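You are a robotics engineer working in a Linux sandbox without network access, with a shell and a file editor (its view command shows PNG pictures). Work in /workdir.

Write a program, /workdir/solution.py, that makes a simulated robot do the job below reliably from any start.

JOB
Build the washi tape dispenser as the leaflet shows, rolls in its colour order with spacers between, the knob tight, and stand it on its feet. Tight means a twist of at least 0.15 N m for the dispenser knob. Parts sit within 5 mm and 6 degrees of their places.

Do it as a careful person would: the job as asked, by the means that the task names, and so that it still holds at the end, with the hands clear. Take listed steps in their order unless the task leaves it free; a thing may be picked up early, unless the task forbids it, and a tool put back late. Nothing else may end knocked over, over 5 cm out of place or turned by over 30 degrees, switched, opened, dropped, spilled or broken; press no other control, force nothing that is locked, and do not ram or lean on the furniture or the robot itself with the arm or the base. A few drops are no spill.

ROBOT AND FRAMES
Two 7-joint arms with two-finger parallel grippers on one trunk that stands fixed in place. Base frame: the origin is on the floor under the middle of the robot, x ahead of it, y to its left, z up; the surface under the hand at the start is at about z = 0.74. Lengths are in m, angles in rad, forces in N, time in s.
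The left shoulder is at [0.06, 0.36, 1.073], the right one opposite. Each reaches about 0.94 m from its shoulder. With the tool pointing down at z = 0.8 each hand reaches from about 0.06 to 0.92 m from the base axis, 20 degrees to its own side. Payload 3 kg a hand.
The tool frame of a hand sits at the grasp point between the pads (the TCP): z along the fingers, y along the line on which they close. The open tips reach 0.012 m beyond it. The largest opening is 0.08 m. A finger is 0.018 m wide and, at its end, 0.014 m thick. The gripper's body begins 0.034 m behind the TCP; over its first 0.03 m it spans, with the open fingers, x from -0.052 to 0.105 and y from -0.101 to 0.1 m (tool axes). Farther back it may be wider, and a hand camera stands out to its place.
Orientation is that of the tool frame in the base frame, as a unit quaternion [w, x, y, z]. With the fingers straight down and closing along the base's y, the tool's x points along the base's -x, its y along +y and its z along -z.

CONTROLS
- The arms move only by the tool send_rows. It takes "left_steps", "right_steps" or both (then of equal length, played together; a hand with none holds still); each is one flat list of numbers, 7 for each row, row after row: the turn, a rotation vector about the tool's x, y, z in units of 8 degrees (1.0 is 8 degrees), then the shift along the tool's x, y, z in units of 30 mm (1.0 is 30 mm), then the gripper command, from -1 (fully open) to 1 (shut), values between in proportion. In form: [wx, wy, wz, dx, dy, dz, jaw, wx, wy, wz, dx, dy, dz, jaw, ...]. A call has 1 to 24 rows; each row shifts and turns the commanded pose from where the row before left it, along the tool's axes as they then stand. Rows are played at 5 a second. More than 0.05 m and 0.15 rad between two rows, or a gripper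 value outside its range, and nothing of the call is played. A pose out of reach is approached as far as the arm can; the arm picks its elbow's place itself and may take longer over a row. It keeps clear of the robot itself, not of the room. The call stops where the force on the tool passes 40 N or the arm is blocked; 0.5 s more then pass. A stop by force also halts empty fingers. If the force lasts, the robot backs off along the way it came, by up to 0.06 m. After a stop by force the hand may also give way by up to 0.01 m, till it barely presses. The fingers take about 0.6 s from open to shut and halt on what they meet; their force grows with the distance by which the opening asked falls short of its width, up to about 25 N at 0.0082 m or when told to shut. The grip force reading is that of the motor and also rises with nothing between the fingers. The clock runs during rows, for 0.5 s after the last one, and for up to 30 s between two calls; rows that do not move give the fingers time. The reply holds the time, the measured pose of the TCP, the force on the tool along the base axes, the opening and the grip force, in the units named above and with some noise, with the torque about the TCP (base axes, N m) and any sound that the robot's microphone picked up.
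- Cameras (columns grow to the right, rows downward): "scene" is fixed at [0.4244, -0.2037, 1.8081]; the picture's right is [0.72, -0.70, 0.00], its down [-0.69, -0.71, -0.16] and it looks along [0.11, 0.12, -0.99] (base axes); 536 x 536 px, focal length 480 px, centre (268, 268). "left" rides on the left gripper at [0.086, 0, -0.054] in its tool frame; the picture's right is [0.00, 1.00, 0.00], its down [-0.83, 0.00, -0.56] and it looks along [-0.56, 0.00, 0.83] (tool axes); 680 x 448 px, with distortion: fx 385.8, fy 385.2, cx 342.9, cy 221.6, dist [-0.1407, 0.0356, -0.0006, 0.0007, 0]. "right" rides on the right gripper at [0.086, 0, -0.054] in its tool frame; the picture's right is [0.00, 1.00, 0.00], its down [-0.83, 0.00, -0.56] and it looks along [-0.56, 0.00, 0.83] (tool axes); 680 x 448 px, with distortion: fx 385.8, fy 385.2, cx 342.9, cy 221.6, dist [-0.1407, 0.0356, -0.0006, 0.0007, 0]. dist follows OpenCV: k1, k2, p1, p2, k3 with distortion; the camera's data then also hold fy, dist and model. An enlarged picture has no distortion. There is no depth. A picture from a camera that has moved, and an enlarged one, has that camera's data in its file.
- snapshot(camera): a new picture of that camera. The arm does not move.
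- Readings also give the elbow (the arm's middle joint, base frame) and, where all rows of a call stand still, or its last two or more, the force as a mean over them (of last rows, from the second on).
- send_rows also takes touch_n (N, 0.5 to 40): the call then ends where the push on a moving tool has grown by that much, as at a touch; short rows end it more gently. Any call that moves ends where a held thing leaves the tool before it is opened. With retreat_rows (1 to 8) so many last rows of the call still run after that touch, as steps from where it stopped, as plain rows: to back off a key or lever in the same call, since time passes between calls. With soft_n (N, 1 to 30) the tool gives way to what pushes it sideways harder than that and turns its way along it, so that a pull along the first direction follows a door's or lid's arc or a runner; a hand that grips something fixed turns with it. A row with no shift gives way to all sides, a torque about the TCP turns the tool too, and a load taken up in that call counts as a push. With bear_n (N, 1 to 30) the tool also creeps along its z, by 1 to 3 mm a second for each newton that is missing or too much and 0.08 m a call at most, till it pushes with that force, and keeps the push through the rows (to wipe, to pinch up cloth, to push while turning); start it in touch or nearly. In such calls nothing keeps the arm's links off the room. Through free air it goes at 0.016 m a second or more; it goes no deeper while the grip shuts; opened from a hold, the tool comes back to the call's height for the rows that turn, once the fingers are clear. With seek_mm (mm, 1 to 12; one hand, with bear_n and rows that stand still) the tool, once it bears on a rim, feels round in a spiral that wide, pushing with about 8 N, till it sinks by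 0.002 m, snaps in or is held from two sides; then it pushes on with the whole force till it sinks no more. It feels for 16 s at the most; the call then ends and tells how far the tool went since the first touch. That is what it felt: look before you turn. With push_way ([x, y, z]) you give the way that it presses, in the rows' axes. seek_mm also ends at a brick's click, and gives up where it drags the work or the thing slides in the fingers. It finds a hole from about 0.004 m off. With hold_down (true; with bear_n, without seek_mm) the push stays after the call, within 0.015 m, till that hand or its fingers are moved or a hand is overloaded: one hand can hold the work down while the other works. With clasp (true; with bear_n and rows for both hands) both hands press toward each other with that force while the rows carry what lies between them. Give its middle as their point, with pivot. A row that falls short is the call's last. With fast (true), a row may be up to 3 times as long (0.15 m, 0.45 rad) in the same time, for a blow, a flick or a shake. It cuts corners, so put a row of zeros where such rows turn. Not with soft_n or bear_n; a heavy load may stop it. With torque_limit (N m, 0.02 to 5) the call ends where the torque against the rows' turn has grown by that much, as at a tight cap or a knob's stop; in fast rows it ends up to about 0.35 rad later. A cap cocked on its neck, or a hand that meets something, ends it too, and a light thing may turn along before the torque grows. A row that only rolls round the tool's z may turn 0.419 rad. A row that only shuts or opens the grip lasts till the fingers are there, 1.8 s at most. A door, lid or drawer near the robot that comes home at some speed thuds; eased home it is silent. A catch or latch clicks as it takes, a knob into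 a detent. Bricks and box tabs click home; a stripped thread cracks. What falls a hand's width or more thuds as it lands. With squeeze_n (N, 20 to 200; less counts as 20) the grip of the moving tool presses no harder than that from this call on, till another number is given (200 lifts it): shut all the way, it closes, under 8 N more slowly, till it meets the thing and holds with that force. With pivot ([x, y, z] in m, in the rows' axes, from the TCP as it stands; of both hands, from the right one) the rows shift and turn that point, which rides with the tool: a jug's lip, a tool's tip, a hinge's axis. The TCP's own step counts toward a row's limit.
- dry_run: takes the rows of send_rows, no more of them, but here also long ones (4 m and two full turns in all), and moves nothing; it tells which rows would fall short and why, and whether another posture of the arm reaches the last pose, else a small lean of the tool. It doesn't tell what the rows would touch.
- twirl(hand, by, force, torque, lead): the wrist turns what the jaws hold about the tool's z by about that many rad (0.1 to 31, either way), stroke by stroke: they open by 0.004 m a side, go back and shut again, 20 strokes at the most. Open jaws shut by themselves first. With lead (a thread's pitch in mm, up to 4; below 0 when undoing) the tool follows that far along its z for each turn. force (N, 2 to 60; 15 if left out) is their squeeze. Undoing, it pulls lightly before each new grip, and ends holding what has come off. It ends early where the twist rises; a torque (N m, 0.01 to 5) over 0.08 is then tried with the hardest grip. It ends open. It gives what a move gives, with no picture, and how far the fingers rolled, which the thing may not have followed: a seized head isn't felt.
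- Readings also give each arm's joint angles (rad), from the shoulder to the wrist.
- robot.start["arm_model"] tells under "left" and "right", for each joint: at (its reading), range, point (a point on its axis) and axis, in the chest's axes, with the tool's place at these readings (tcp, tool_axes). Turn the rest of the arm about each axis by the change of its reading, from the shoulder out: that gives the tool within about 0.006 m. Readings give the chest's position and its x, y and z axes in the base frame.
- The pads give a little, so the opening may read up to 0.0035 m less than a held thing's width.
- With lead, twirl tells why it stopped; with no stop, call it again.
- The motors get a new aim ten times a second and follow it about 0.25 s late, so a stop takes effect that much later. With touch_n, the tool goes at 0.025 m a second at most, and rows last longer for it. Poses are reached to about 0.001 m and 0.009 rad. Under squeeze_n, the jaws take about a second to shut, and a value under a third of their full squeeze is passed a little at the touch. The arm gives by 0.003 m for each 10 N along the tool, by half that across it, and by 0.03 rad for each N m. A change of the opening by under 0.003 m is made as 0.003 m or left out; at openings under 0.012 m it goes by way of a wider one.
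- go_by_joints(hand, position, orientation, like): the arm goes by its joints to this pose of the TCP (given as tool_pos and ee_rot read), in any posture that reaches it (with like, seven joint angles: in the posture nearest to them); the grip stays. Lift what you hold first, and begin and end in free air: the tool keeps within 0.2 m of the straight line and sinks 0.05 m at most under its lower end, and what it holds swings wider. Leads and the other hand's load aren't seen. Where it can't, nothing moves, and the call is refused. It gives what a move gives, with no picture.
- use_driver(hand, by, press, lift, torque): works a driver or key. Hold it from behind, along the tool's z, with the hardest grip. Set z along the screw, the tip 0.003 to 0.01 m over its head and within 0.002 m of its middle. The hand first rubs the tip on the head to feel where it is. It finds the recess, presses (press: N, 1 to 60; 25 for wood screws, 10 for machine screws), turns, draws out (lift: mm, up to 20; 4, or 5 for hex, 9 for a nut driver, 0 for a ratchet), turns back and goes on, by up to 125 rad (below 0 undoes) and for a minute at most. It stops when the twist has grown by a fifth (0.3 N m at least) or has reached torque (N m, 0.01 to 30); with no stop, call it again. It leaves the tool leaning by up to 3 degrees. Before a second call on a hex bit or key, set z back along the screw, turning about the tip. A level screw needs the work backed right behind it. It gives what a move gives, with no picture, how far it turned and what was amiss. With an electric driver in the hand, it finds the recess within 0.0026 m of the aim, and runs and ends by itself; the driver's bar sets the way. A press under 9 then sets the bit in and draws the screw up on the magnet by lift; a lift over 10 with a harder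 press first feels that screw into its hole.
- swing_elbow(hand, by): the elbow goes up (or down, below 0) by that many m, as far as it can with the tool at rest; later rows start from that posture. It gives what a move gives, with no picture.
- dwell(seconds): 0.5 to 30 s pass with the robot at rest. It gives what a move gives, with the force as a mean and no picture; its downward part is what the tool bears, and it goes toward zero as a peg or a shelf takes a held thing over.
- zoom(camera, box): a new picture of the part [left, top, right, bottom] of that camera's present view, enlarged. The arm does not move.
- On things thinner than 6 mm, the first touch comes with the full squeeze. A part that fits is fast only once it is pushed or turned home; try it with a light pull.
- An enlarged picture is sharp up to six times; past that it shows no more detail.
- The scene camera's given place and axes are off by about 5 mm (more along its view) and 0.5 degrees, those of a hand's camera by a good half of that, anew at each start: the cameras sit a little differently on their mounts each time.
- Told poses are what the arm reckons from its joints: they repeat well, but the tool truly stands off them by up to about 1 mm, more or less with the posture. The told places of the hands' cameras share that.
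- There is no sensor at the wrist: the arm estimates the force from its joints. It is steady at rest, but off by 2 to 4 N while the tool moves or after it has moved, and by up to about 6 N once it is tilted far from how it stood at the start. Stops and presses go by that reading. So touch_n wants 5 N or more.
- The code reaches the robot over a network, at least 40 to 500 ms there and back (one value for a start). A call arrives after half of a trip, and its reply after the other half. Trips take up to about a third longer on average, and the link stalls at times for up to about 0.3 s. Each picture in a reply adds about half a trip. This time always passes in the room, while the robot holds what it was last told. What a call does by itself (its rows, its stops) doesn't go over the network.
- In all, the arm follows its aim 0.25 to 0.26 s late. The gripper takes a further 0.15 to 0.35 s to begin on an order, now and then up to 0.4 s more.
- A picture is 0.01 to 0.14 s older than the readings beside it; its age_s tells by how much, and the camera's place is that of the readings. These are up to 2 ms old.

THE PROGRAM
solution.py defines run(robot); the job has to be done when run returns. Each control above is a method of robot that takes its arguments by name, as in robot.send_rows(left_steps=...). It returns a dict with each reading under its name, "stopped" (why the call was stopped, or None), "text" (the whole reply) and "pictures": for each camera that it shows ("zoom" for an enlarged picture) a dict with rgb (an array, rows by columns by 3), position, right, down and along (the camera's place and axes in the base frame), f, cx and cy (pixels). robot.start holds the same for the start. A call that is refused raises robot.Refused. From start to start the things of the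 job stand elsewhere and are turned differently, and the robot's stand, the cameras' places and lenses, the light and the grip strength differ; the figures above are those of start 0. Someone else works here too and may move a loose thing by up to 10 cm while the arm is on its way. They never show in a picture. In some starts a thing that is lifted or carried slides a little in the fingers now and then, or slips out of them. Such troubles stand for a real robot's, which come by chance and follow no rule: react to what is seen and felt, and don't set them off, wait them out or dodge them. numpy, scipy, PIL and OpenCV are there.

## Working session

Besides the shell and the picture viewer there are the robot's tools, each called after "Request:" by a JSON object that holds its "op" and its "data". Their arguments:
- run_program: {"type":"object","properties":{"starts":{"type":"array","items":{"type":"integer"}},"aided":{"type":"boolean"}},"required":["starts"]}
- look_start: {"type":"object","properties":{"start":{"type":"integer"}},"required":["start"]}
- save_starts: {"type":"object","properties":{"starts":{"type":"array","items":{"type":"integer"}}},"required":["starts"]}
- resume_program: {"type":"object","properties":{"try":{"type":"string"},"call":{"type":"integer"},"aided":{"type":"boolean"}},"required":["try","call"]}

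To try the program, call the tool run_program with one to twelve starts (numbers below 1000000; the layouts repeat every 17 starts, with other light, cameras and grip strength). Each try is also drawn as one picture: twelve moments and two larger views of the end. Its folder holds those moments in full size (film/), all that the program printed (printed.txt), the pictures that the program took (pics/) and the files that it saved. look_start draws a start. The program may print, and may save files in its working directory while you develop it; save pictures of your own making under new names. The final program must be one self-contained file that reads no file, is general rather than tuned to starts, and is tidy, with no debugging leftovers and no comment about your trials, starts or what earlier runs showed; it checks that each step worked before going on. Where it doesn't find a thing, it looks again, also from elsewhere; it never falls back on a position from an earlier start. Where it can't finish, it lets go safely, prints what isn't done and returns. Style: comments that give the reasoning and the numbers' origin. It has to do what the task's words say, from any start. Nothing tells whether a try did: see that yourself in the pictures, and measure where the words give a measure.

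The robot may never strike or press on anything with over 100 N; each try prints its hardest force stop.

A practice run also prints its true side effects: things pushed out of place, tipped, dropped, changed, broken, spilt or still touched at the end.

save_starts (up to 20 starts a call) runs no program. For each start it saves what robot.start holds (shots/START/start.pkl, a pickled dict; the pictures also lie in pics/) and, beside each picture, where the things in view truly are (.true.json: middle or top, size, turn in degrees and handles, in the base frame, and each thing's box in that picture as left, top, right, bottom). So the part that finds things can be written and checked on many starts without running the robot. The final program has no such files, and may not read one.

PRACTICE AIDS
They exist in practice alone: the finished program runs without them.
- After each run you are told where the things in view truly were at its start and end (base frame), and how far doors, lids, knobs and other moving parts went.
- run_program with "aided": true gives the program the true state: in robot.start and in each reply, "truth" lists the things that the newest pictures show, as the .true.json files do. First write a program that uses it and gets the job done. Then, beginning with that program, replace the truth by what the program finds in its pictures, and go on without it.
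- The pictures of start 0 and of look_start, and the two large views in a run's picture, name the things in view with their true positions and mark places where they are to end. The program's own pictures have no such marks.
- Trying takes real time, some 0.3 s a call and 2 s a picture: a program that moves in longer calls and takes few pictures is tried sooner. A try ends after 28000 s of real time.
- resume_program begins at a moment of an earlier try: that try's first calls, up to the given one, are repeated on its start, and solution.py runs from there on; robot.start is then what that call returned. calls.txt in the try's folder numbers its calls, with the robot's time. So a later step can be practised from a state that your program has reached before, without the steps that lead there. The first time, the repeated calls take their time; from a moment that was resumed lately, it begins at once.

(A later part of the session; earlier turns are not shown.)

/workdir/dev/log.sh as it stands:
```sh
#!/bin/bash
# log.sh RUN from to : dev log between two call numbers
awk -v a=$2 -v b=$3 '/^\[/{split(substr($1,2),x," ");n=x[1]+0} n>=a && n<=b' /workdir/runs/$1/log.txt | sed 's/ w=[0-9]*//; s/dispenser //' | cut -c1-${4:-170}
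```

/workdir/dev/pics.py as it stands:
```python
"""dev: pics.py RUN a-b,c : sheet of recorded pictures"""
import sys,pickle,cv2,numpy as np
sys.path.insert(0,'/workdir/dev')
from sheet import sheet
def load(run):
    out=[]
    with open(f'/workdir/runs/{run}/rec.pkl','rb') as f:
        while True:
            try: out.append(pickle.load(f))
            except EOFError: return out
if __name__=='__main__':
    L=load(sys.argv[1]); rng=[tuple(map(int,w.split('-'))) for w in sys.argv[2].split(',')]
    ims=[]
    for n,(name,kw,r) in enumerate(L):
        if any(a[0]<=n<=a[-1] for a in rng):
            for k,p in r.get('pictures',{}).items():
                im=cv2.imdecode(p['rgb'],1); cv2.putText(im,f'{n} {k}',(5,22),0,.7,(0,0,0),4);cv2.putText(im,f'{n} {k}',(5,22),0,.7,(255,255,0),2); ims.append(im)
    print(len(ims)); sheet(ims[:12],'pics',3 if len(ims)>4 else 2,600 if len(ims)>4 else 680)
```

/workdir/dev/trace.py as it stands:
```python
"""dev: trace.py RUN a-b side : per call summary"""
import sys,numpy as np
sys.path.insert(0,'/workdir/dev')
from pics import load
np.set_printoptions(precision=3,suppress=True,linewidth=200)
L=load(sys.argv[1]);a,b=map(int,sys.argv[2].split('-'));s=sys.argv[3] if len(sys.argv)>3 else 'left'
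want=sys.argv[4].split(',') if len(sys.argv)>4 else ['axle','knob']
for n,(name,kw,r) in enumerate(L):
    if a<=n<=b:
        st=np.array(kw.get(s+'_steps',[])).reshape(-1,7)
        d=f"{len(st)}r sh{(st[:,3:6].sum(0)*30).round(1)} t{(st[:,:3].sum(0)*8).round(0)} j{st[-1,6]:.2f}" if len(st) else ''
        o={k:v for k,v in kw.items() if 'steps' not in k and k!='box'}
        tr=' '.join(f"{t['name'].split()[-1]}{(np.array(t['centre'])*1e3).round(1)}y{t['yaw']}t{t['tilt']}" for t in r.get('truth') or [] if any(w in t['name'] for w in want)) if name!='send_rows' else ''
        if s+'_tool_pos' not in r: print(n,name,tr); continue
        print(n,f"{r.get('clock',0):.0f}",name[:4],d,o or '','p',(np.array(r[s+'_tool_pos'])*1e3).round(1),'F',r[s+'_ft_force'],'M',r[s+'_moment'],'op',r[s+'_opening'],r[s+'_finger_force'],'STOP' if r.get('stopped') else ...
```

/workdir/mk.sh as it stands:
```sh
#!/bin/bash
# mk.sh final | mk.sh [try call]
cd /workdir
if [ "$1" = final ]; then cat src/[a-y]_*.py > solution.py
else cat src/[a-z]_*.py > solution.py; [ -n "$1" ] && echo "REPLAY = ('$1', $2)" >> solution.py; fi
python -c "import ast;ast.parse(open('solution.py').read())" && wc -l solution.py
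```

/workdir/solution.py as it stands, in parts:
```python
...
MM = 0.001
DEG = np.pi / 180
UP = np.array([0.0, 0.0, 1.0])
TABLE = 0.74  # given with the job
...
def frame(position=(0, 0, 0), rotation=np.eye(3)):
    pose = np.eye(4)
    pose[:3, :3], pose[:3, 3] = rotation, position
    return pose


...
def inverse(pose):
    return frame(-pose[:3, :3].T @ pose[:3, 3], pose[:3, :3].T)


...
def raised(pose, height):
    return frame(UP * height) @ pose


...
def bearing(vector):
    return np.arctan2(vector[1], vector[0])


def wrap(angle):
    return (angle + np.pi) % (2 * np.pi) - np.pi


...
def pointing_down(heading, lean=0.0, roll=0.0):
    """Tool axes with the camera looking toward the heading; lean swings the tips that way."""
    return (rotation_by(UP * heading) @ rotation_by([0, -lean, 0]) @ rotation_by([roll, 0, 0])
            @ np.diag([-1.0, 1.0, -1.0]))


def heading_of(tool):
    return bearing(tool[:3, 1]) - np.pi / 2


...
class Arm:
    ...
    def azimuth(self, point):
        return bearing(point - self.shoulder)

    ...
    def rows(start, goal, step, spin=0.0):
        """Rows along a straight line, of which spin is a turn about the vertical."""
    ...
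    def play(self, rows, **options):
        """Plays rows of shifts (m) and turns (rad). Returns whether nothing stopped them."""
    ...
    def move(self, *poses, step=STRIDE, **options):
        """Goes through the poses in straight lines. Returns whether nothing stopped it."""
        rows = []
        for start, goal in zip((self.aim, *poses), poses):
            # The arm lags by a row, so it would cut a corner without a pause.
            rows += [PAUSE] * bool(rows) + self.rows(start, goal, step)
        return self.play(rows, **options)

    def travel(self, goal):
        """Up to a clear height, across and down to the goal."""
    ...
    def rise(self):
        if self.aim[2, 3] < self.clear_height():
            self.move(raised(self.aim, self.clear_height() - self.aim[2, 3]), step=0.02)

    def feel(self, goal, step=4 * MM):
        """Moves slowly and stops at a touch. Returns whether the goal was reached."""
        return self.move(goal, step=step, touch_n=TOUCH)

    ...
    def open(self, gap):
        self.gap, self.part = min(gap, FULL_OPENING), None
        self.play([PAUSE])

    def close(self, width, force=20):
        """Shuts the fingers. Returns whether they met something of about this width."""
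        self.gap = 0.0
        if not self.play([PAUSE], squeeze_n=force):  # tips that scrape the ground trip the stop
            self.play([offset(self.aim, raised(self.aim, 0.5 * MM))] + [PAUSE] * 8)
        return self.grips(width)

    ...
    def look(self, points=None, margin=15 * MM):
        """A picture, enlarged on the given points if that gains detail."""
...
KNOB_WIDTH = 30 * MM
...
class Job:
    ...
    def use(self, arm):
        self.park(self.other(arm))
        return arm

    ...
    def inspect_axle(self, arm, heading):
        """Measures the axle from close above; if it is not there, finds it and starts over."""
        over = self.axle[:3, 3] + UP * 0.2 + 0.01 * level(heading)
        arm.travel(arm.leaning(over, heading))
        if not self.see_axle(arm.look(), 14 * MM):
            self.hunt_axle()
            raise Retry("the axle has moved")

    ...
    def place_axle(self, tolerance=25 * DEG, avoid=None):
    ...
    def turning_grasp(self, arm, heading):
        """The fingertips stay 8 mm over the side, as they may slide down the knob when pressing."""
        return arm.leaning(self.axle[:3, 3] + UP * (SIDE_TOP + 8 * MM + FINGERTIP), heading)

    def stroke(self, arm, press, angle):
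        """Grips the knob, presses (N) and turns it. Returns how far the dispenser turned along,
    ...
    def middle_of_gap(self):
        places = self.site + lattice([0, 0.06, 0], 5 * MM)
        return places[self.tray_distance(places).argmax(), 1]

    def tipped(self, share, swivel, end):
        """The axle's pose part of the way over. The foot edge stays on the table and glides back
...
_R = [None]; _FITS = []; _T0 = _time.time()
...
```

View /workdir/view/ends.png

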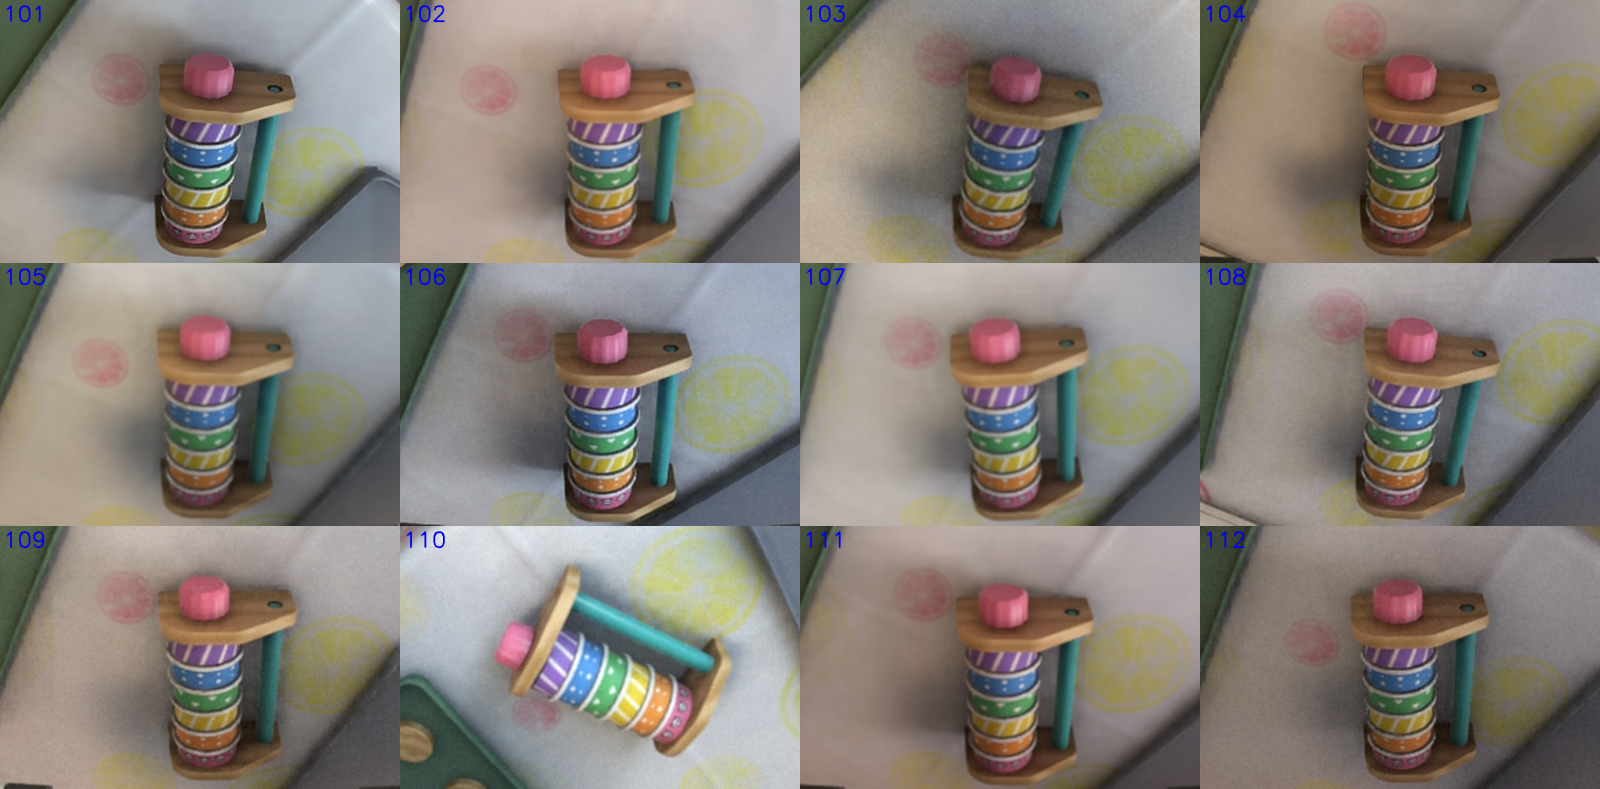

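```bash
cd /workdir; cp -r src keep/src_023; cat dev/strokes.py; cat > dev/tight_test.py <<'E'


# ---- dev: does tipping loosen the knob?  Tips, lets go, grips again, tips back, then tries to undo.
def _delta(arm, tag):
    arm.look()
    y = {t["name"].split()[-1]: (t["yaw"], t["tilt"], t["centre"]) for t in _R[0].truth}
    print(f"T {tag}: knob-axle {(y['knob'][0] - y['axle'][0]) % 360 if 'knob' in y and 'axle' in y else None} side-axle {(y['side'][0] - y['axle'][0]) % 360 if 'side' in y and 'axle' in y else None} axle {y.get('axle')}")
def _stand(self):
    self.place_axle(12 * DEG)
    arm = self.use(self.left)
    self.inspect_axle(arm, bearing(self.axle[:3, 0])); _delta(arm, "before")
    heading = bearing(-self.axle[:3, 1])
    grasp = frame(self.axle[:3, 3] + UP * 143.5 * MM, pointing_down(heading, 52 * DEG))
    arm.gap = 0.05
    arm.travel(grasp @ frame([0, 0, -0.04])); arm.feel(grasp, 5 * MM); arm.close(KNOB_WIDTH, 200)
    held = inverse(grasp) @ self.axle
    end = np.array([max(self.site[0], self.front + 0.09), self.middle_of_gap(), TABLE])
    swivel = wrap(arm.azimuth(end) - 120 * DEG - heading)
    poses = [self.tipped(share, swivel, end) for share in np.linspace(0, 1, 25)]
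    def go(poses): arm.play([row for a, b in zip(poses, poses[1:]) for row in arm.rows(a @ inverse(held), b @ inverse(held), 0.02)])
    go(poses)
    r = _R[0].dwell(seconds=0.5); print("T down: F", r["left_ft_force"], "M", r["left_moment"])
    back = poses[::-1]
    for k in range(0, 24, 4):
        go(back[k:k + 5]); r = _R[0].dwell(seconds=0.5); print("  back F", r["left_ft_force"], "M", r["left_moment"])
    arm.open(0.05); arm.move(arm.aim @ frame([0, 0, -0.05])); arm.rise()
    self.inspect_axle(arm, bearing(self.axle[:3, 0])); _delta(arm, "after")
    arm.gap = KNOB_WIDTH + 0.012
    grasp = self.turning_grasp(arm, heading_of(arm.aim))
    arm.move(raised(grasp, 0.025)); arm.feel(grasp, 5 * MM)
    for press in (8, 12, 16, 20, 25):
        along, p = self.stroke(arm, press, -25 * DEG); _delta(arm, f"undo {p:.0f} N along {np.degrees(along):.0f}")
Job.stand = _stand
E
./mk.sh; cat dev/tight_test.py >> solution.py
```

```text
"""dev: strokes.py RUN... : one line for each turning stroke"""
import sys,numpy as np
sys.path.insert(0,'/workdir/dev')
from pics import load
for run in sys.argv[1:]:
    L=load(run); print(run)
    for n,(name,kw,r) in enumerate(L):
        st=np.array(kw.get('left_steps',[])).reshape(-1,7)
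        if len(st)==12 and st[-1,6]==1 and abs(st[:,3:6]).sum()==0 and st[0,2]>0:
            k=n-1
            while 'squeeze_n' not in L[k][1]: k-=1
            z=[f"{L[j][2]['left_tool_pos'][2]*1e3:.1f}/{L[j][2]['left_ft_force'][2]:.0f}" for j in range(k,n+1)]
            j=n
            while j<len(L)-1 and L[j][0]=='send_rows': j+=1
            t={t['name'].split()[-1]:t for t in L[j][2].get('truth') or []}
            print(' ',n,f"{st[:,2].sum()*8:.0f}deg grip {r['left_finger_force']}",' '.join(z),'Mz',r['left_moment'][2],'|',*(f"{w} {t[w]['yaw']}" for w in('axle','side','knob') if w in t),'z',t['knob']['centre'][2] if 'knob' in t else '')
1918 solution.py
```

Request:
{"op": "run_program", "data": {"starts": [104,107,110,112,101,108], "aided": true}}

```text
start 104: the program ran to its end; ended at 740 s after 414 calls; force stops 0; side effects: none; picture: runs/024_start104/film.png
truly, at the start (base frame, m): dispenser axle middle [0.572, -0.013, 0.808], turned 11.0 degrees; pink washi roll middle [0.606, 0.262, 0.751], turned -85.0 degrees; spacer disc middle [0.536, -0.197, 0.753], turned -88.0 degrees; orange washi roll middle [0.52, 0.335, 0.751], turned -85.0 degrees; spacer disc middle [0.539, -0.277, 0.753], turned -88.0 degrees; yellow washi roll middle [0.613, 0.182, 0.751], turned -85.0 degrees; spacer disc middle [0.542, -0.357, 0.753], turned -88.0 degrees; green washi roll middle [0.534, 0.175, 0.751], turned -85.0 degrees; spacer disc middle [0.616, -0.195, 0.753], turned -88.0 degrees; blue washi roll middle [0.6, 0.342, 0.751], turned -85.0 degrees; spacer disc middle [0.619, -0.275, 0.753], turned -88.0 degrees; purple washi roll middle [0.527, 0.255, 0.751], turned -85.0 degrees; tape rail middle [0.684, 0.319, 0.809],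 turned -85.0 degrees; dispenser side middle [0.701, -0.267, 0.756], turned -178.0 degrees; dispenser knob middle [0.692, 0.224, 0.753], turned -85.0 degrees; grey tape tray middle [0.608, 0.262, 0.757], turned -85.0 degrees
truly, at the end (base frame, m): dispenser axle middle [0.624, -0.019, 0.808], turned -25.0 degrees; pink washi roll middle [0.628, -0.006, 0.756], turned -48.0 degrees; spacer disc middle [0.628, -0.006, 0.765], turned 65.0 degrees; orange washi roll middle [0.628, -0.006, 0.774], turned 20.0 degrees; spacer disc middle [0.628, -0.006, 0.801], turned 65.0 degrees; yellow washi roll middle [0.628, -0.006, 0.792], turned 0.0 degrees; spacer disc middle [0.628, -0.007, 0.837], turned 114.0 degrees; green washi roll middle [0.628, -0.006, 0.81], turned -3.0 degrees; spacer disc middle [0.628, -0.006, 0.783], turned 17.0 degrees; blue washi roll middle [0.628, -0.007, 0.828], turned -15.0 degrees; spacer disc middle [0.627, -0.007, 0.819], turned 67.0 degrees; purple washi roll middle [0.628, -0.007, 0.846], turned -34.0 degrees; tape rail middle [0.616, -0.051, 0.802], turned -9.0 degrees; dispenser side middle [0.624, -0.019, 0.861], turned -26.0 degrees; dispenser knob middle [0.627, -0.007, 0.874], turned -2.0 degrees; grey tape tray middle [0.608, 0.262, 0.757], turned -85.0 degrees
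[0 t=0] wall 19:33:25
[347 t=627] T before: knob-axle 339.0 side-axle 359.0 axle (-98.0, 0, [0.602, -0.008, 0.808])
[352 t=644] T down: F [-1.7, -0.1, 2.7] M [0.1, -0.23, -0.22]
[370 t=668] T after: knob-axle 340.0 side-axle 0.0 axle (-97.0, 0, [0.602, -0.011, 0.808])
[380 t=686] T undo 6 N along 17: knob-axle 340.0 side-axle 359.0 axle (-79.0, 0, [0.608, -0.012, 0.808])
[388 t=698] T undo 11 N along 24: knob-axle 341.0 side-axle 0.0 axle (-56.0, 0, [0.613, -0.017, 0.808])
[396 t=710] T undo 15 N along 22: knob-axle 342.0 side-axle 359.0 axle (-33.0, 0, [0.619, -0.018, 0.808])
[404 t=723] T undo 19 N along 8: knob-axle 358.0 side-axle 0.0 axle (-25.0, 0, [0.623, -0.019, 0.808])
[412 t=734] T undo 25 N along 0: knob-axle 23.0 side-axle 359.0 axle (-25.0, 0, [0.624, -0.019, 0.808])
[414 t=740] end wall 20:27:51

start 107: the program ran to its end; ended at 493 s after 291 calls; force stops 4, the hardest at 44 N; side effects: wa knob is still touched; picture: runs/024_start107/film.png
truly, at the start (base frame, m): dispenser axle middle [0.863, -0.094, 0.808], turned 25.0 degrees; pink washi roll middle [0.766, 0.222, 0.751], turned -95.0 degrees; spacer disc middle [0.707, -0.24, 0.753], turned -90.0 degrees; orange washi roll middle [0.692, 0.308, 0.751], turned -95.0 degrees; spacer disc middle [0.707, -0.32, 0.753], turned -90.0 degrees; yellow washi roll middle [0.76, 0.143, 0.751], turned -95.0 degrees; spacer disc middle [0.708, -0.4, 0.753], turned -90.0 degrees; green washi roll middle [0.68, 0.149, 0.751], turned -95.0 degrees; spacer disc middle [0.787, -0.24, 0.753], turned -90.0 degrees; blue washi roll middle [0.772, 0.302, 0.751], turned -95.0 degrees; spacer disc middle [0.787, -0.32, 0.753], turned -90.0 degrees; purple washi roll middle [0.686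, 0.229, 0.751], turned -95.0 degrees; tape rail middle [0.852, 0.266, 0.809], turned -95.0 degrees; dispenser side middle [0.869, -0.314, 0.756], turned -180.0 degrees; dispenser knob middle [0.844, 0.171, 0.753], turned -95.0 degrees; green spacer tray middle [0.789, -0.32, 0.746], turned -90.0 degrees
truly, at the end (base frame, m): dispenser axle middle [0.84, 0.164, 0.812], turned -78.0 degrees; pink washi roll middle [0.852, 0.17, 0.76], turned -96.0 degrees; spacer disc middle [0.852, 0.169, 0.769], turned -37.0 degrees; orange washi roll middle [0.852, 0.169, 0.778], turned -62.0 degrees; spacer disc middle [0.852, 0.169, 0.805], turned 0.0 degrees; yellow washi roll middle [0.852, 0.169, 0.796], turned -59.0 degrees; spacer disc middle [0.852, 0.169, 0.841], turned 47.0 degrees; green washi roll middle [0.852, 0.169, 0.814], turned -37.0 degrees; spacer disc middle [0.853, 0.169, 0.787], turned -47.0 degrees; blue washi roll middle [0.852, 0.169, 0.832], turned -62.0 degrees; spacer disc middle [0.852, 0.169, 0.823], turned 0.0 degrees; purple washi roll middle [0.852, 0.169, 0.85], turned -95.0 degrees; tape rail middle [0.81, 0.152, 0.806], turned -65.0 degrees; dispenser side middle [0.84, 0.164, 0.865], turned -78.0 degrees; dispenser knob middle [0.847, 0.171, 0.888], turned -89.0 degrees; grey tape tray middle [0.768, 0.222, 0.757], turned -95.0 degrees
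[0 t=0] wall 19:34:27
[48 t=82] Trying again to set the axle between the trays: the axle is not yet in its place.
[142 t=229] Trying again to fit the green roll: the fingers did not get hold of the part.
[277 t=432] Trying again to fit the knob: the knob missed the stud.
[281 t=451] Trying again to fit the knob: the arm was stopped on its way.
[285 t=470] Trying again to fit the knob: the arm was stopped on its way.
[289 t=490] Stopped: the arm was stopped on its way. Not done: fit the knob; tighten the knob; stand the dispenser on its feet.
[291 t=493] end wall 20:02:03

start 110: the program ran to its end; ended at 683 s after 413 calls; force stops 0; side effects: none; picture: runs/024_start110/film.png
truly, at the start (base frame, m): dispenser axle middle [0.776, -0.058, 0.808], turned -32.0 degrees; pink washi roll middle [0.707, 0.215, 0.751], turned -92.0 degrees; spacer disc middle [0.617, -0.231, 0.753], turned -97.0 degrees; orange washi roll middle [0.63, 0.297, 0.751], turned -92.0 degrees; spacer disc middle [0.608, -0.31, 0.753], turned -97.0 degrees; yellow washi roll middle [0.705, 0.135, 0.751], turned -92.0 degrees; spacer disc middle [0.599, -0.39, 0.753], turned -97.0 degrees; green washi roll middle [0.625, 0.137, 0.751], turned -92.0 degrees; spacer disc middle [0.697, -0.24, 0.753], turned -97.0 degrees; blue washi roll middle [0.71, 0.295, 0.751], turned -92.0 degrees; spacer disc middle [0.687, -0.32, 0.753], turned -97.0 degrees; purple washi roll middle [0.627, 0.217, 0.751], turned -92.0 degrees; tape rail middle [0.791, 0.262, 0.809], turned -92.0 degrees; dispenser side middle [0.769, -0.325, 0.756], turned 173.0 degrees; dispenser knob middle [0.788, 0.167, 0.753], turned -92.0 degrees; green spacer tray middle [0.689, -0.32, 0.746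], turned -97.0 degrees
truly, at the end (base frame, m): dispenser axle middle [0.645, -0.068, 0.808], turned -3.0 degrees; pink washi roll middle [0.643, -0.056, 0.756], turned -30.0 degrees; spacer disc middle [0.643, -0.056, 0.765], turned 38.0 degrees; orange washi roll middle [0.643, -0.056, 0.774], turned 14.0 degrees; spacer disc middle [0.643, -0.056, 0.801], turned 79.0 degrees; yellow washi roll middle [0.643, -0.056, 0.792], turned 8.0 degrees; spacer disc middle [0.644, -0.056, 0.837], turned 124.0 degrees; green washi roll middle [0.644, -0.056, 0.81], turned 20.0 degrees; spacer disc middle [0.643, -0.056, 0.783], turned 36.0 degrees; blue washi roll middle [0.644, -0.056, 0.828], turned 16.0 degrees; spacer disc middle [0.643, -0.056, 0.819], turned 72.0 degrees; purple washi roll middle [0.644, -0.055, 0.846], turned -24.0 degrees; tape rail middle [0.649, -0.1, 0.802], turned 12.0 degrees; dispenser side middle [0.644, -0.068, 0.861], turned -3.0 degrees; dispenser knob middle [0.643, -0.055, 0.874], turned -4.0 degrees; green spacer tray middle [0.689, -0.32, 0.746], turned -97.0 degrees
[0 t=0] wall 19:33:25
[346 t=584] T before: knob-axle 334.0 side-axle 0.0 axle (-101.0, 0, [0.635, -0.053, 0.808])
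[351 t=599] T down: F [1.7, -1.4, -0.3] M [0.38, 0.13, 0.04]
[369 t=622] T after: knob-axle 334.0 side-axle 359.0 axle (-100.0, 0, [0.633, -0.055, 0.808])
[379 t=637] T undo 9 N along 24: knob-axle 334.0 side-axle 359.0 axle (-76.0, 0, [0.634, -0.061, 0.808])
[387 t=647] T undo 12 N along 24: knob-axle 334.0 side-axle 359.0 axle (-51.0, 0, [0.637, -0.065, 0.808])
[395 t=657] T undo 15 N along 24: knob-axle 334.0 side-axle 359.0 axle (-27.0, 0, [0.641, -0.068, 0.808])
[403 t=667] T undo 18 N along 23: knob-axle 336.0 side-axle 359.0 axle (-4.0, 0, [0.645, -0.068, 0.808])
[411 t=678] T undo 25 N along 2: knob-axle 359.0 side-axle 0.0 axle (-3.0, 0, [0.645, -0.068, 0.808])
[413 t=683] end wall 20:29:51

start 112: the program ran to its end; ended at 523 s after 278 calls; force stops 0; side effects: wa knob is still touched; picture: runs/024_start112/film.png
truly, at the start (base frame, m): dispenser axle middle [0.808, -0.005, 0.808], turned 63.0 degrees; pink washi roll middle [0.752, 0.255, 0.751], turned -93.0 degrees; spacer disc middle [0.652, -0.196, 0.753], turned -90.0 degrees; orange washi roll middle [0.676, 0.339, 0.751], turned -93.0 degrees; spacer disc middle [0.652, -0.276, 0.753], turned -90.0 degrees; yellow washi roll middle [0.747, 0.175, 0.751], turned -93.0 degrees; spacer disc middle [0.652, -0.356, 0.753], turned -90.0 degrees; green washi roll middle [0.667, 0.179, 0.751], turned -93.0 degrees; spacer disc middle [0.732, -0.196, 0.753], turned -90.0 degrees; blue washi roll middle [0.756, 0.335, 0.751], turned -93.0 degrees; spacer disc middle [0.732, -0.276, 0.753], turned -90.0 degrees; purple washi roll middle [0.672, 0.259, 0.751], turned -93.0 degrees; tape rail middle [0.836, 0.3, 0.809], turned -93.0 degrees; dispenser side middle [0.814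, -0.272, 0.756], turned 180.0 degrees; dispenser knob middle [0.831, 0.205, 0.753], turned -93.0 degrees; grey tape tray middle [0.754, 0.255, 0.757], turned -93.0 degrees
truly, at the end (base frame, m): dispenser axle middle [0.665, -0.008, 0.808], turned -92.0 degrees; pink washi roll middle [0.678, -0.006, 0.756], turned -115.0 degrees; spacer disc middle [0.677, -0.006, 0.783], turned -53.0 degrees; orange washi roll middle [0.677, -0.006, 0.774], turned -69.0 degrees; spacer disc middle [0.678, -0.007, 0.819], turned -26.0 degrees; yellow washi roll middle [0.677, -0.007, 0.792], turned -79.0 degrees; spacer disc middle [0.677, -0.007, 0.837], turned -45.0 degrees; green washi roll middle [0.677, -0.006, 0.81], turned -77.0 degrees; spacer disc middle [0.677, -0.007, 0.765], turned -74.0 degrees; blue washi roll middle [0.678, -0.007, 0.828], turned -71.0 degrees; spacer disc middle [0.677, -0.007, 0.801], turned -25.0 degrees; purple washi roll middle [0.677, -0.006, 0.846], turned -114.0 degrees; tape rail middle [0.634, -0.013, 0.802], turned -81.0 degrees; dispenser side middle [0.665, -0.007, 0.861], turned -92.0 degrees; dispenser knob middle [0.688, -0.009, 0.926], turned -111.0 degrees; green spacer tray middle [0.734, -0.276, 0.746], turned -90.0 degrees
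[0 t=0] wall 19:33:24
[244 t=480] Trying again to fit the knob: the knob missed the stud.
[256 t=495] Trying again to fit the knob: the knob missed the stud.
[270 t=512] Trying again to fit the knob: the knob missed the stud.
[277 t=522] Stopped: the arm was stopped on its way. Not done: fit the knob; tighten the knob; stand the dispenser on its feet.
[278 t=523] end wall 19:56:31

start 101: the program ran to its end; ended at 719 s after 409 calls; force stops 1, the hardest at 40 N; side effects: none; picture: runs/024_start101/film.png
truly, at the start (base frame, m): dispenser axle middle [0.712, 0.131, 0.808], turned -6.0 degrees; pink washi roll middle [0.657, 0.368, 0.751], turned -83.0 degrees; spacer disc middle [0.566, -0.082, 0.753], turned -91.0 degrees; orange washi roll middle [0.568, 0.437, 0.751], turned -83.0 degrees; spacer disc middle [0.565, -0.162, 0.753], turned -91.0 degrees; yellow washi roll middle [0.667, 0.288, 0.751], turned -83.0 degrees; spacer disc middle [0.563, -0.242, 0.753], turned -91.0 degrees; green washi roll middle [0.588, 0.278, 0.751], turned -83.0 degrees; spacer disc middle [0.646, -0.083, 0.753], turned -91.0 degrees; blue washi roll middle [0.647, 0.447, 0.751], turned -83.0 degrees; spacer disc middle [0.645, -0.163, 0.753], turned -91.0 degrees; purple washi roll middle [0.578, 0.357, 0.751], turned -83.0 degrees; tape rail middle [0.732, 0.427, 0.809], turned -83.0 degrees; dispenser side middle [0.727, -0.16, 0.756], turned 179.0 degrees; dispenser knob middle [0.744, 0.333, 0.753], turned -83.0 degrees; green spacer tray middle [0.647, -0.163, 0.746], turned -91.0 degrees
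truly, at the end (base frame, m): dispenser axle middle [0.601, 0.084, 0.808], turned -51.0 degrees; pink washi roll middle [0.61, 0.093, 0.756], turned -70.0 degrees; spacer disc middle [0.61, 0.094, 0.765], turned -12.0 degrees; orange washi roll middle [0.61, 0.094, 0.774], turned -120.0 degrees; spacer disc middle [0.61, 0.094, 0.801], turned 5.0 degrees; yellow washi roll middle [0.61, 0.094, 0.792], turned -45.0 degrees; spacer disc middle [0.61, 0.094, 0.837], turned -17.0 degrees; green washi roll middle [0.61, 0.094, 0.81], turned -43.0 degrees; spacer disc middle [0.61, 0.094, 0.783], turned -28.0 degrees; blue washi roll middle [0.61, 0.094, 0.828], turned -28.0 degrees; spacer disc middle [0.61, 0.094, 0.819], turned 7.0 degrees; purple washi roll middle [0.61, 0.094, 0.846], turned -72.0 degrees; tape rail middle [0.581, 0.059, 0.802], turned -37.0 degrees; dispenser side middle [0.601, 0.084, 0.861], turned -51.0 degrees; dispenser knob middle [0.61, 0.093, 0.874], turned -13.0 degrees; green spacer tray middle [0.649, -0.162, 0.746], turned -91.0 degrees
[0 t=0] wall 19:33:26
[216 t=355] Trying again to fit the side: the arm was stopped on its way.
[216 t=355] Trying again to fit the side: the part has slipped out of the fingers.
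[342 t=618] T before: knob-axle 335.0 side-axle 0.0 axle (-89.0, 0, [0.599, 0.099, 0.808])
[347 t=635] T down: F [2.8, 1.0, 5.2] M [-0.25, 0.13, -0.1]
[365 t=658] T after: knob-axle 335.0 side-axle 359.0 axle (-89.0, 0, [0.599, 0.098, 0.808])
[375 t=673] T undo 12 N along 23: knob-axle 336.0 side-axle 0.0 axle (-66.0, 0, [0.601, 0.092, 0.808])
[383 t=683] T undo 12 N along 16: knob-axle 346.0 side-axle 0.0 axle (-51.0, 1, [0.598, 0.085, 0.808])
[391 t=695] T undo 14 N along 0: knob-axle 9.0 side-axle 359.0 axle (-50.0, 0, [0.599, 0.086, 0.808])
[399 t=705] T undo 25 N along 1: knob-axle 34.0 side-axle 0.0 axle (-50.0, 0, [0.6, 0.086, 0.808])
[407 t=714] T undo 0 N along 1: knob-axle 38.0 side-axle 0.0 axle (-51.0, 0, [0.601, 0.084, 0.808])
[409 t=719] end wall 20:25:11

start 108: the program ran to its end; ended at 673 s after 409 calls; force stops 0; side effects: none; picture: runs/024_start108/film.png
truly, at the start (base frame, m): dispenser axle middle [0.612, -0.158, 0.808], turned 50.0 degrees; pink washi roll middle [0.6, 0.15, 0.751], turned -91.0 degrees; spacer disc middle [0.524, -0.291, 0.753], turned -89.0 degrees; orange washi roll middle [0.522, 0.232, 0.751], turned -91.0 degrees; spacer disc middle [0.526, -0.371, 0.753], turned -89.0 degrees; yellow washi roll middle [0.598, 0.07, 0.751], turned -91.0 degrees; spacer disc middle [0.528, -0.451, 0.753], turned -89.0 degrees; green washi roll middle [0.518, 0.072, 0.751], turned -91.0 degrees; spacer disc middle [0.604, -0.289, 0.753], turned -89.0 degrees; blue washi roll middle [0.602, 0.23, 0.751], turned -91.0 degrees; spacer disc middle [0.606, -0.369, 0.753], turned -89.0 degrees; purple washi roll middle [0.52, 0.152, 0.751], turned -91.0 degrees; tape rail middle [0.683, 0.198, 0.809],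 turned -91.0 degrees; dispenser side middle [0.688, -0.363, 0.756], turned -179.0 degrees; dispenser knob middle [0.681, 0.103, 0.753], turned -91.0 degrees; green spacer tray middle [0.608, -0.369, 0.746], turned -89.0 degrees
truly, at the end (base frame, m): dispenser axle middle [0.593, -0.12, 0.808], turned -35.0 degrees; pink washi roll middle [0.599, -0.11, 0.756], turned -58.0 degrees; spacer disc middle [0.598, -0.109, 0.783], turned 38.0 degrees; orange washi roll middle [0.598, -0.109, 0.774], turned -16.0 degrees; spacer disc middle [0.598, -0.109, 0.819], turned 78.0 degrees; yellow washi roll middle [0.598, -0.109, 0.792], turned -12.0 degrees; spacer disc middle [0.598, -0.109, 0.837], turned 116.0 degrees; green washi roll middle [0.598, -0.109, 0.81], turned -17.0 degrees; spacer disc middle [0.598, -0.109, 0.765], turned 14.0 degrees; blue washi roll middle [0.598, -0.109, 0.828], turned -15.0 degrees; spacer disc middle [0.598, -0.109, 0.801], turned 85.0 degrees; purple washi roll middle [0.598, -0.109, 0.846], turned -35.0 degrees; tape rail middle [0.58, -0.15, 0.802], turned -16.0 degrees; dispenser side middle [0.593, -0.12, 0.861], turned -35.0 degrees; dispenser knob middle [0.599, -0.109, 0.874], turned 4.0 degrees; grey tape tray middle [0.601, 0.15, 0.757], turned -91.0 degrees
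[0 t=0] wall 19:34:27
[342 t=578] T before: knob-axle 346.0 side-axle 0.0 axle (-106.0, 0, [0.592, -0.107, 0.808])
[347 t=594] T down: F [-1.3, 1.2, 0.1] M [-0.15, 0.27, 0.03]
[365 t=616] T after: knob-axle 346.0 side-axle 0.0 axle (-106.0, 0, [0.593, -0.108, 0.808])
[375 t=630] T undo 7 N along 24: knob-axle 346.0 side-axle 359.0 axle (-81.0, 0, [0.593, -0.114, 0.808])
[383 t=639] T undo 12 N along 23: knob-axle 347.0 side-axle 0.0 axle (-58.0, 0, [0.594, -0.118, 0.808])
[391 t=649] T undo 13 N along 21: knob-axle 350.0 side-axle 359.0 axle (-36.0, 0, [0.596, -0.121, 0.808])
[399 t=658] T undo 20 N along 2: knob-axle 13.0 side-axle 0.0 axle (-35.0, 0, [0.595, -0.121, 0.808])
[407 t=668] T undo 26 N along 0: knob-axle 39.0 side-axle 0.0 axle (-35.0, 0, [0.593, -0.12, 0.808])
[409 t=673] end wall 20:24:53
```

```bash
cd /workdir; dev/log.sh 024_start107 258 291 200; python dev/trace.py 024_start107 266-282 left knob,axle | cut -c1-250
```

```text
[258 t=408] is_seated side True ======
[259 t=412] plan_grasp knob [844.  171.2 744. ] yaw 0.0 tilt 0.0 left gap 0.0460 turn 0 (0, 0, 0) clear [17.0685 13.9555]
      fit look_again q=0.99 c=1.00 moved [-0.4  0.3  0. ]
[264 t=418] close left True 0.0291 F 0.8
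      fit measure_held q=0.75 c=1.00 moved [-0.7  0.3  0.7]
[266 t=422] measure_held [ 1.4 -0.1 -0.2] axis [-7.3  0. ] true knob d=[-1.6  0.4  0.3] yaw -110.0 tilt 0
      fit see_axle q=0.95 c=1.00 moved [ 0.5  0.1 -0. ]
[266 t=422] see_axle True [713.4  -3.5 740. ] yaw -4.5 tilt 0.0 true axle d=[0.8 0.5 0. ] yaw -94.0 tilt 0
      fit close_up q=0.92 c=1.00 moved [-0.3 -0.2  0. ]
[267 t=422] close_up [713.2  -3.7 740. ] yaw -4.5 tilt 0.0
      fit measure_held q=0.81 c=0.97 moved [0.  0.  0.1]
[269 t=424] measure_held [ 1.4 -0.1 -0.3] axis [-7.1 -0. ] true knob d=[-1.   1.2  0.8] yaw -110.0 tilt 0
[276 t=430] correct err [ 0.3   0.46 -0.71]
   ! 277 ["stopped in row 6 (left hand): the force on the tool changed by as much as was asked; the commanded pose now lies on the row's line, as far along as the tool got"]
[277 t=432] lower left 5.2 F -0.8
Trying again to fit the knob: the knob missed the stud.
      fit measure_held q=0.84 c=1.00 moved [-0.  -0.1 -0.1]
[280 t=435] measure_held [ 1.4 -0.2 -0.2] axis [-7.5 -0. ] true knob d=[-1.6  1.1  0.1] yaw -110.0 tilt 0
      fit see_axle q=0.00 c=0.47 moved [ 8.2 -5.8 -1. ]
[280 t=435] see_axle False [713.4  -3.5 740. ] yaw -4.5 tilt 0.0 true tape rail d=[  3.8  18.5 -35. ] yaw -82.0 tilt 0
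   ! 281 ['stopped in row 14 (left hand): the force on the tool passed its limit at 40 N (the readings are from after the stop); the commanded pose is now the measured one']
Trying again to fit the knob: the arm was stopped on its way.
      fit measure_held q=0.85 c=0.97 moved [-0.5  0.3  3.5]
[284 t=455] measure_held [ 1.5 -0.1 -3.8] axis [-8.9  0.2] true knob d=[-1.1  1.3  0.3] yaw -107.0 tilt 1
      fit see_axle q=0.00 c=0.44 moved [  5.5 -10.4  -1.3]
[284 t=455] see_axle False [713.4  -3.5 740. ] yaw -4.5 tilt 0.0 true spacer disc d=[-37.2  13.5   0. ] yaw -54.0 tilt 1
   ! 285 ['stopped in row 14 (left hand): the force on the tool passed its limit at 44 N (the readings are from after the stop); the commanded pose is now the measured one']
Trying again to fit the knob: the arm was stopped on its way.
      fit measure_held q=0.80 c=1.00 moved [-0.8  0.4  3.7]
[288 t=474] measure_held [ 1.9 -0.2 -7.6] axis [-10.    0.8] true knob d=[-1.1  1.2  0.7] yaw -108.0 tilt 1
      fit see_axle q=0.00 c=0.48 moved [  6.2 -11.   -0.7]
[288 t=474] see_axle False [713.4  -3.5 740. ] yaw -4.5 tilt 0.0 true spacer disc d=[-36.2  14.5   0. ] yaw -54.0 tilt 1
   ! 289 ['stopped in row 14 (left hand): the force on the tool passed its limit at 44 N (the readings are from after the stop); the commanded pose is now the measured one']
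Stopped: the arm was stopped on its way. Not done: fit the knob; tighten the knob; stand the on its feet.
   ! 291 ['stopped in row 6 (left hand): the force on the tool passed its limit at 40 N (the readings are from after the stop); the commanded pose is now the measured one']
end wall 20:02:03
266 snapshot axle[700.  -5. 808.]y-94.0t0 knob[741. -19. 921.]y-110.0t0
267 zoom axle[700.  -5. 808.]y-94.0t0 knob[741. -19. 921.]y-110.0t0
268 424 send 3r sh[33.6  0.1 30.1] t[ 0. -0. -0.] j1.00  p [714.6  -4.1 893.6] F [0.8, -1.7, 2.2] M [0.24, 0.12, -0.08] op 0.0291 21.0  
269 zoom axle[700.  -5. 808.]y-94.0t0 knob[715.  -5. 887.]y-110.0t0
270 426 send 1r sh[-0.  -0.   0.1] t[ 0.  0. -0.] j1.00  p [714.7  -4.  893.1] F [1.3, -1.4, 2.1] M [0.22, 0.15, -0.08] op 0.0291 21.1  
271 426 send 1r sh[ 0.6 -0.3  0.1] t[0. 0. 0.] j1.00  p [714.2  -3.4 892.4] F [1.0, -0.8, 1.8] M [0.13, 0.13, -0.12] op 0.0291 20.8  
272 427 send 1r sh[ 0.  -0.3 -0.2] t[0. 0. 0.] j1.00  p [714.1  -3.7 892.3] F [1.1, -0.8, 1.6] M [0.15, 0.12, -0.14] op 0.0291 21.1  
273 428 send 1r sh[ 0.  -0.2 -0.3] t[0. 0. 0.] j1.00  p [713.2  -4.4 893.6] F [1.0, -0.4, 1.9] M [0.07, 0.16, -0.16] op 0.0291 20.9  
274 429 send 1r sh[-0.1  0.2  0.2] t[0. 0. 0.] j1.00  p [713.1  -4.4 893.4] F [0.9, -0.3, 1.9] M [0.06, 0.15, -0.18] op 0.0291 20.6  
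275 430 send 1r sh[-0.1  0.2  0.2] t[0. 0. 0.] j1.00  p [714.   -3.6 893.1] F [1.1, -0.3, 1.6] M [-0.01, 0.13, -0.19] op 0.0291 21.3  
276 430 send 1r sh[ 0.  -0.1  0.1] t[0. 0. 0.] j1.00  p [714.1  -3.5 892.1] F [0.8, -1.2, 2.0] M [0.07, 0.09, -0.12] op 0.0291 20.7  
277 432 send 6r sh[1.  0.  7.9] t[0. 0. 0.] j1.00 {'touch_n': 10.0} p [714.1  -3.6 889.3] F [0.5, -1.1, -0.8] M [0.09, 0.0, -0.1] op 0.0291 21.4 STOP 
278 434 send 3r sh[ -5.1  -0.  -40.4] t[0. 0. 0.] j1.00  p [714.1  -3.9 930.6] F [0.1, -0.3, -2.4] M [-0.01, -0.12, -0.06] op 0.0291 20.9  
279 435 send 5r sh[-29.8   0.8   8. ] t[-0. -0. -0.] j1.00  p [741.1 -18.1 927. ] F [1.3, -0.5, 0.7] M [-0.04, 0.08, -0.02] op 0.0291 21.1  
280 snapshot axle[729. -20. 848.]y-95.0t0 knob[742. -19. 921.]y-110.0t0
281 451 send 14r sh[ -5.6 214.3 134.3] t[ -2.  -0. -15.] j1.00  p [847.4 171.2 886.9] F [-0.7, 3.1, 1.0] M [-0.21, -0.09, -0.16] op 0.029 21.1 STOP 
282 452 send 3r sh[ -6.3   0.1 -42.6] t[0. 0. 0.] j1.00  p [847.1 171.  928.6] F [0.5, -1.5, -4.1] M [0.12, 0.06, -0.08] op 0.029 21.3  
```

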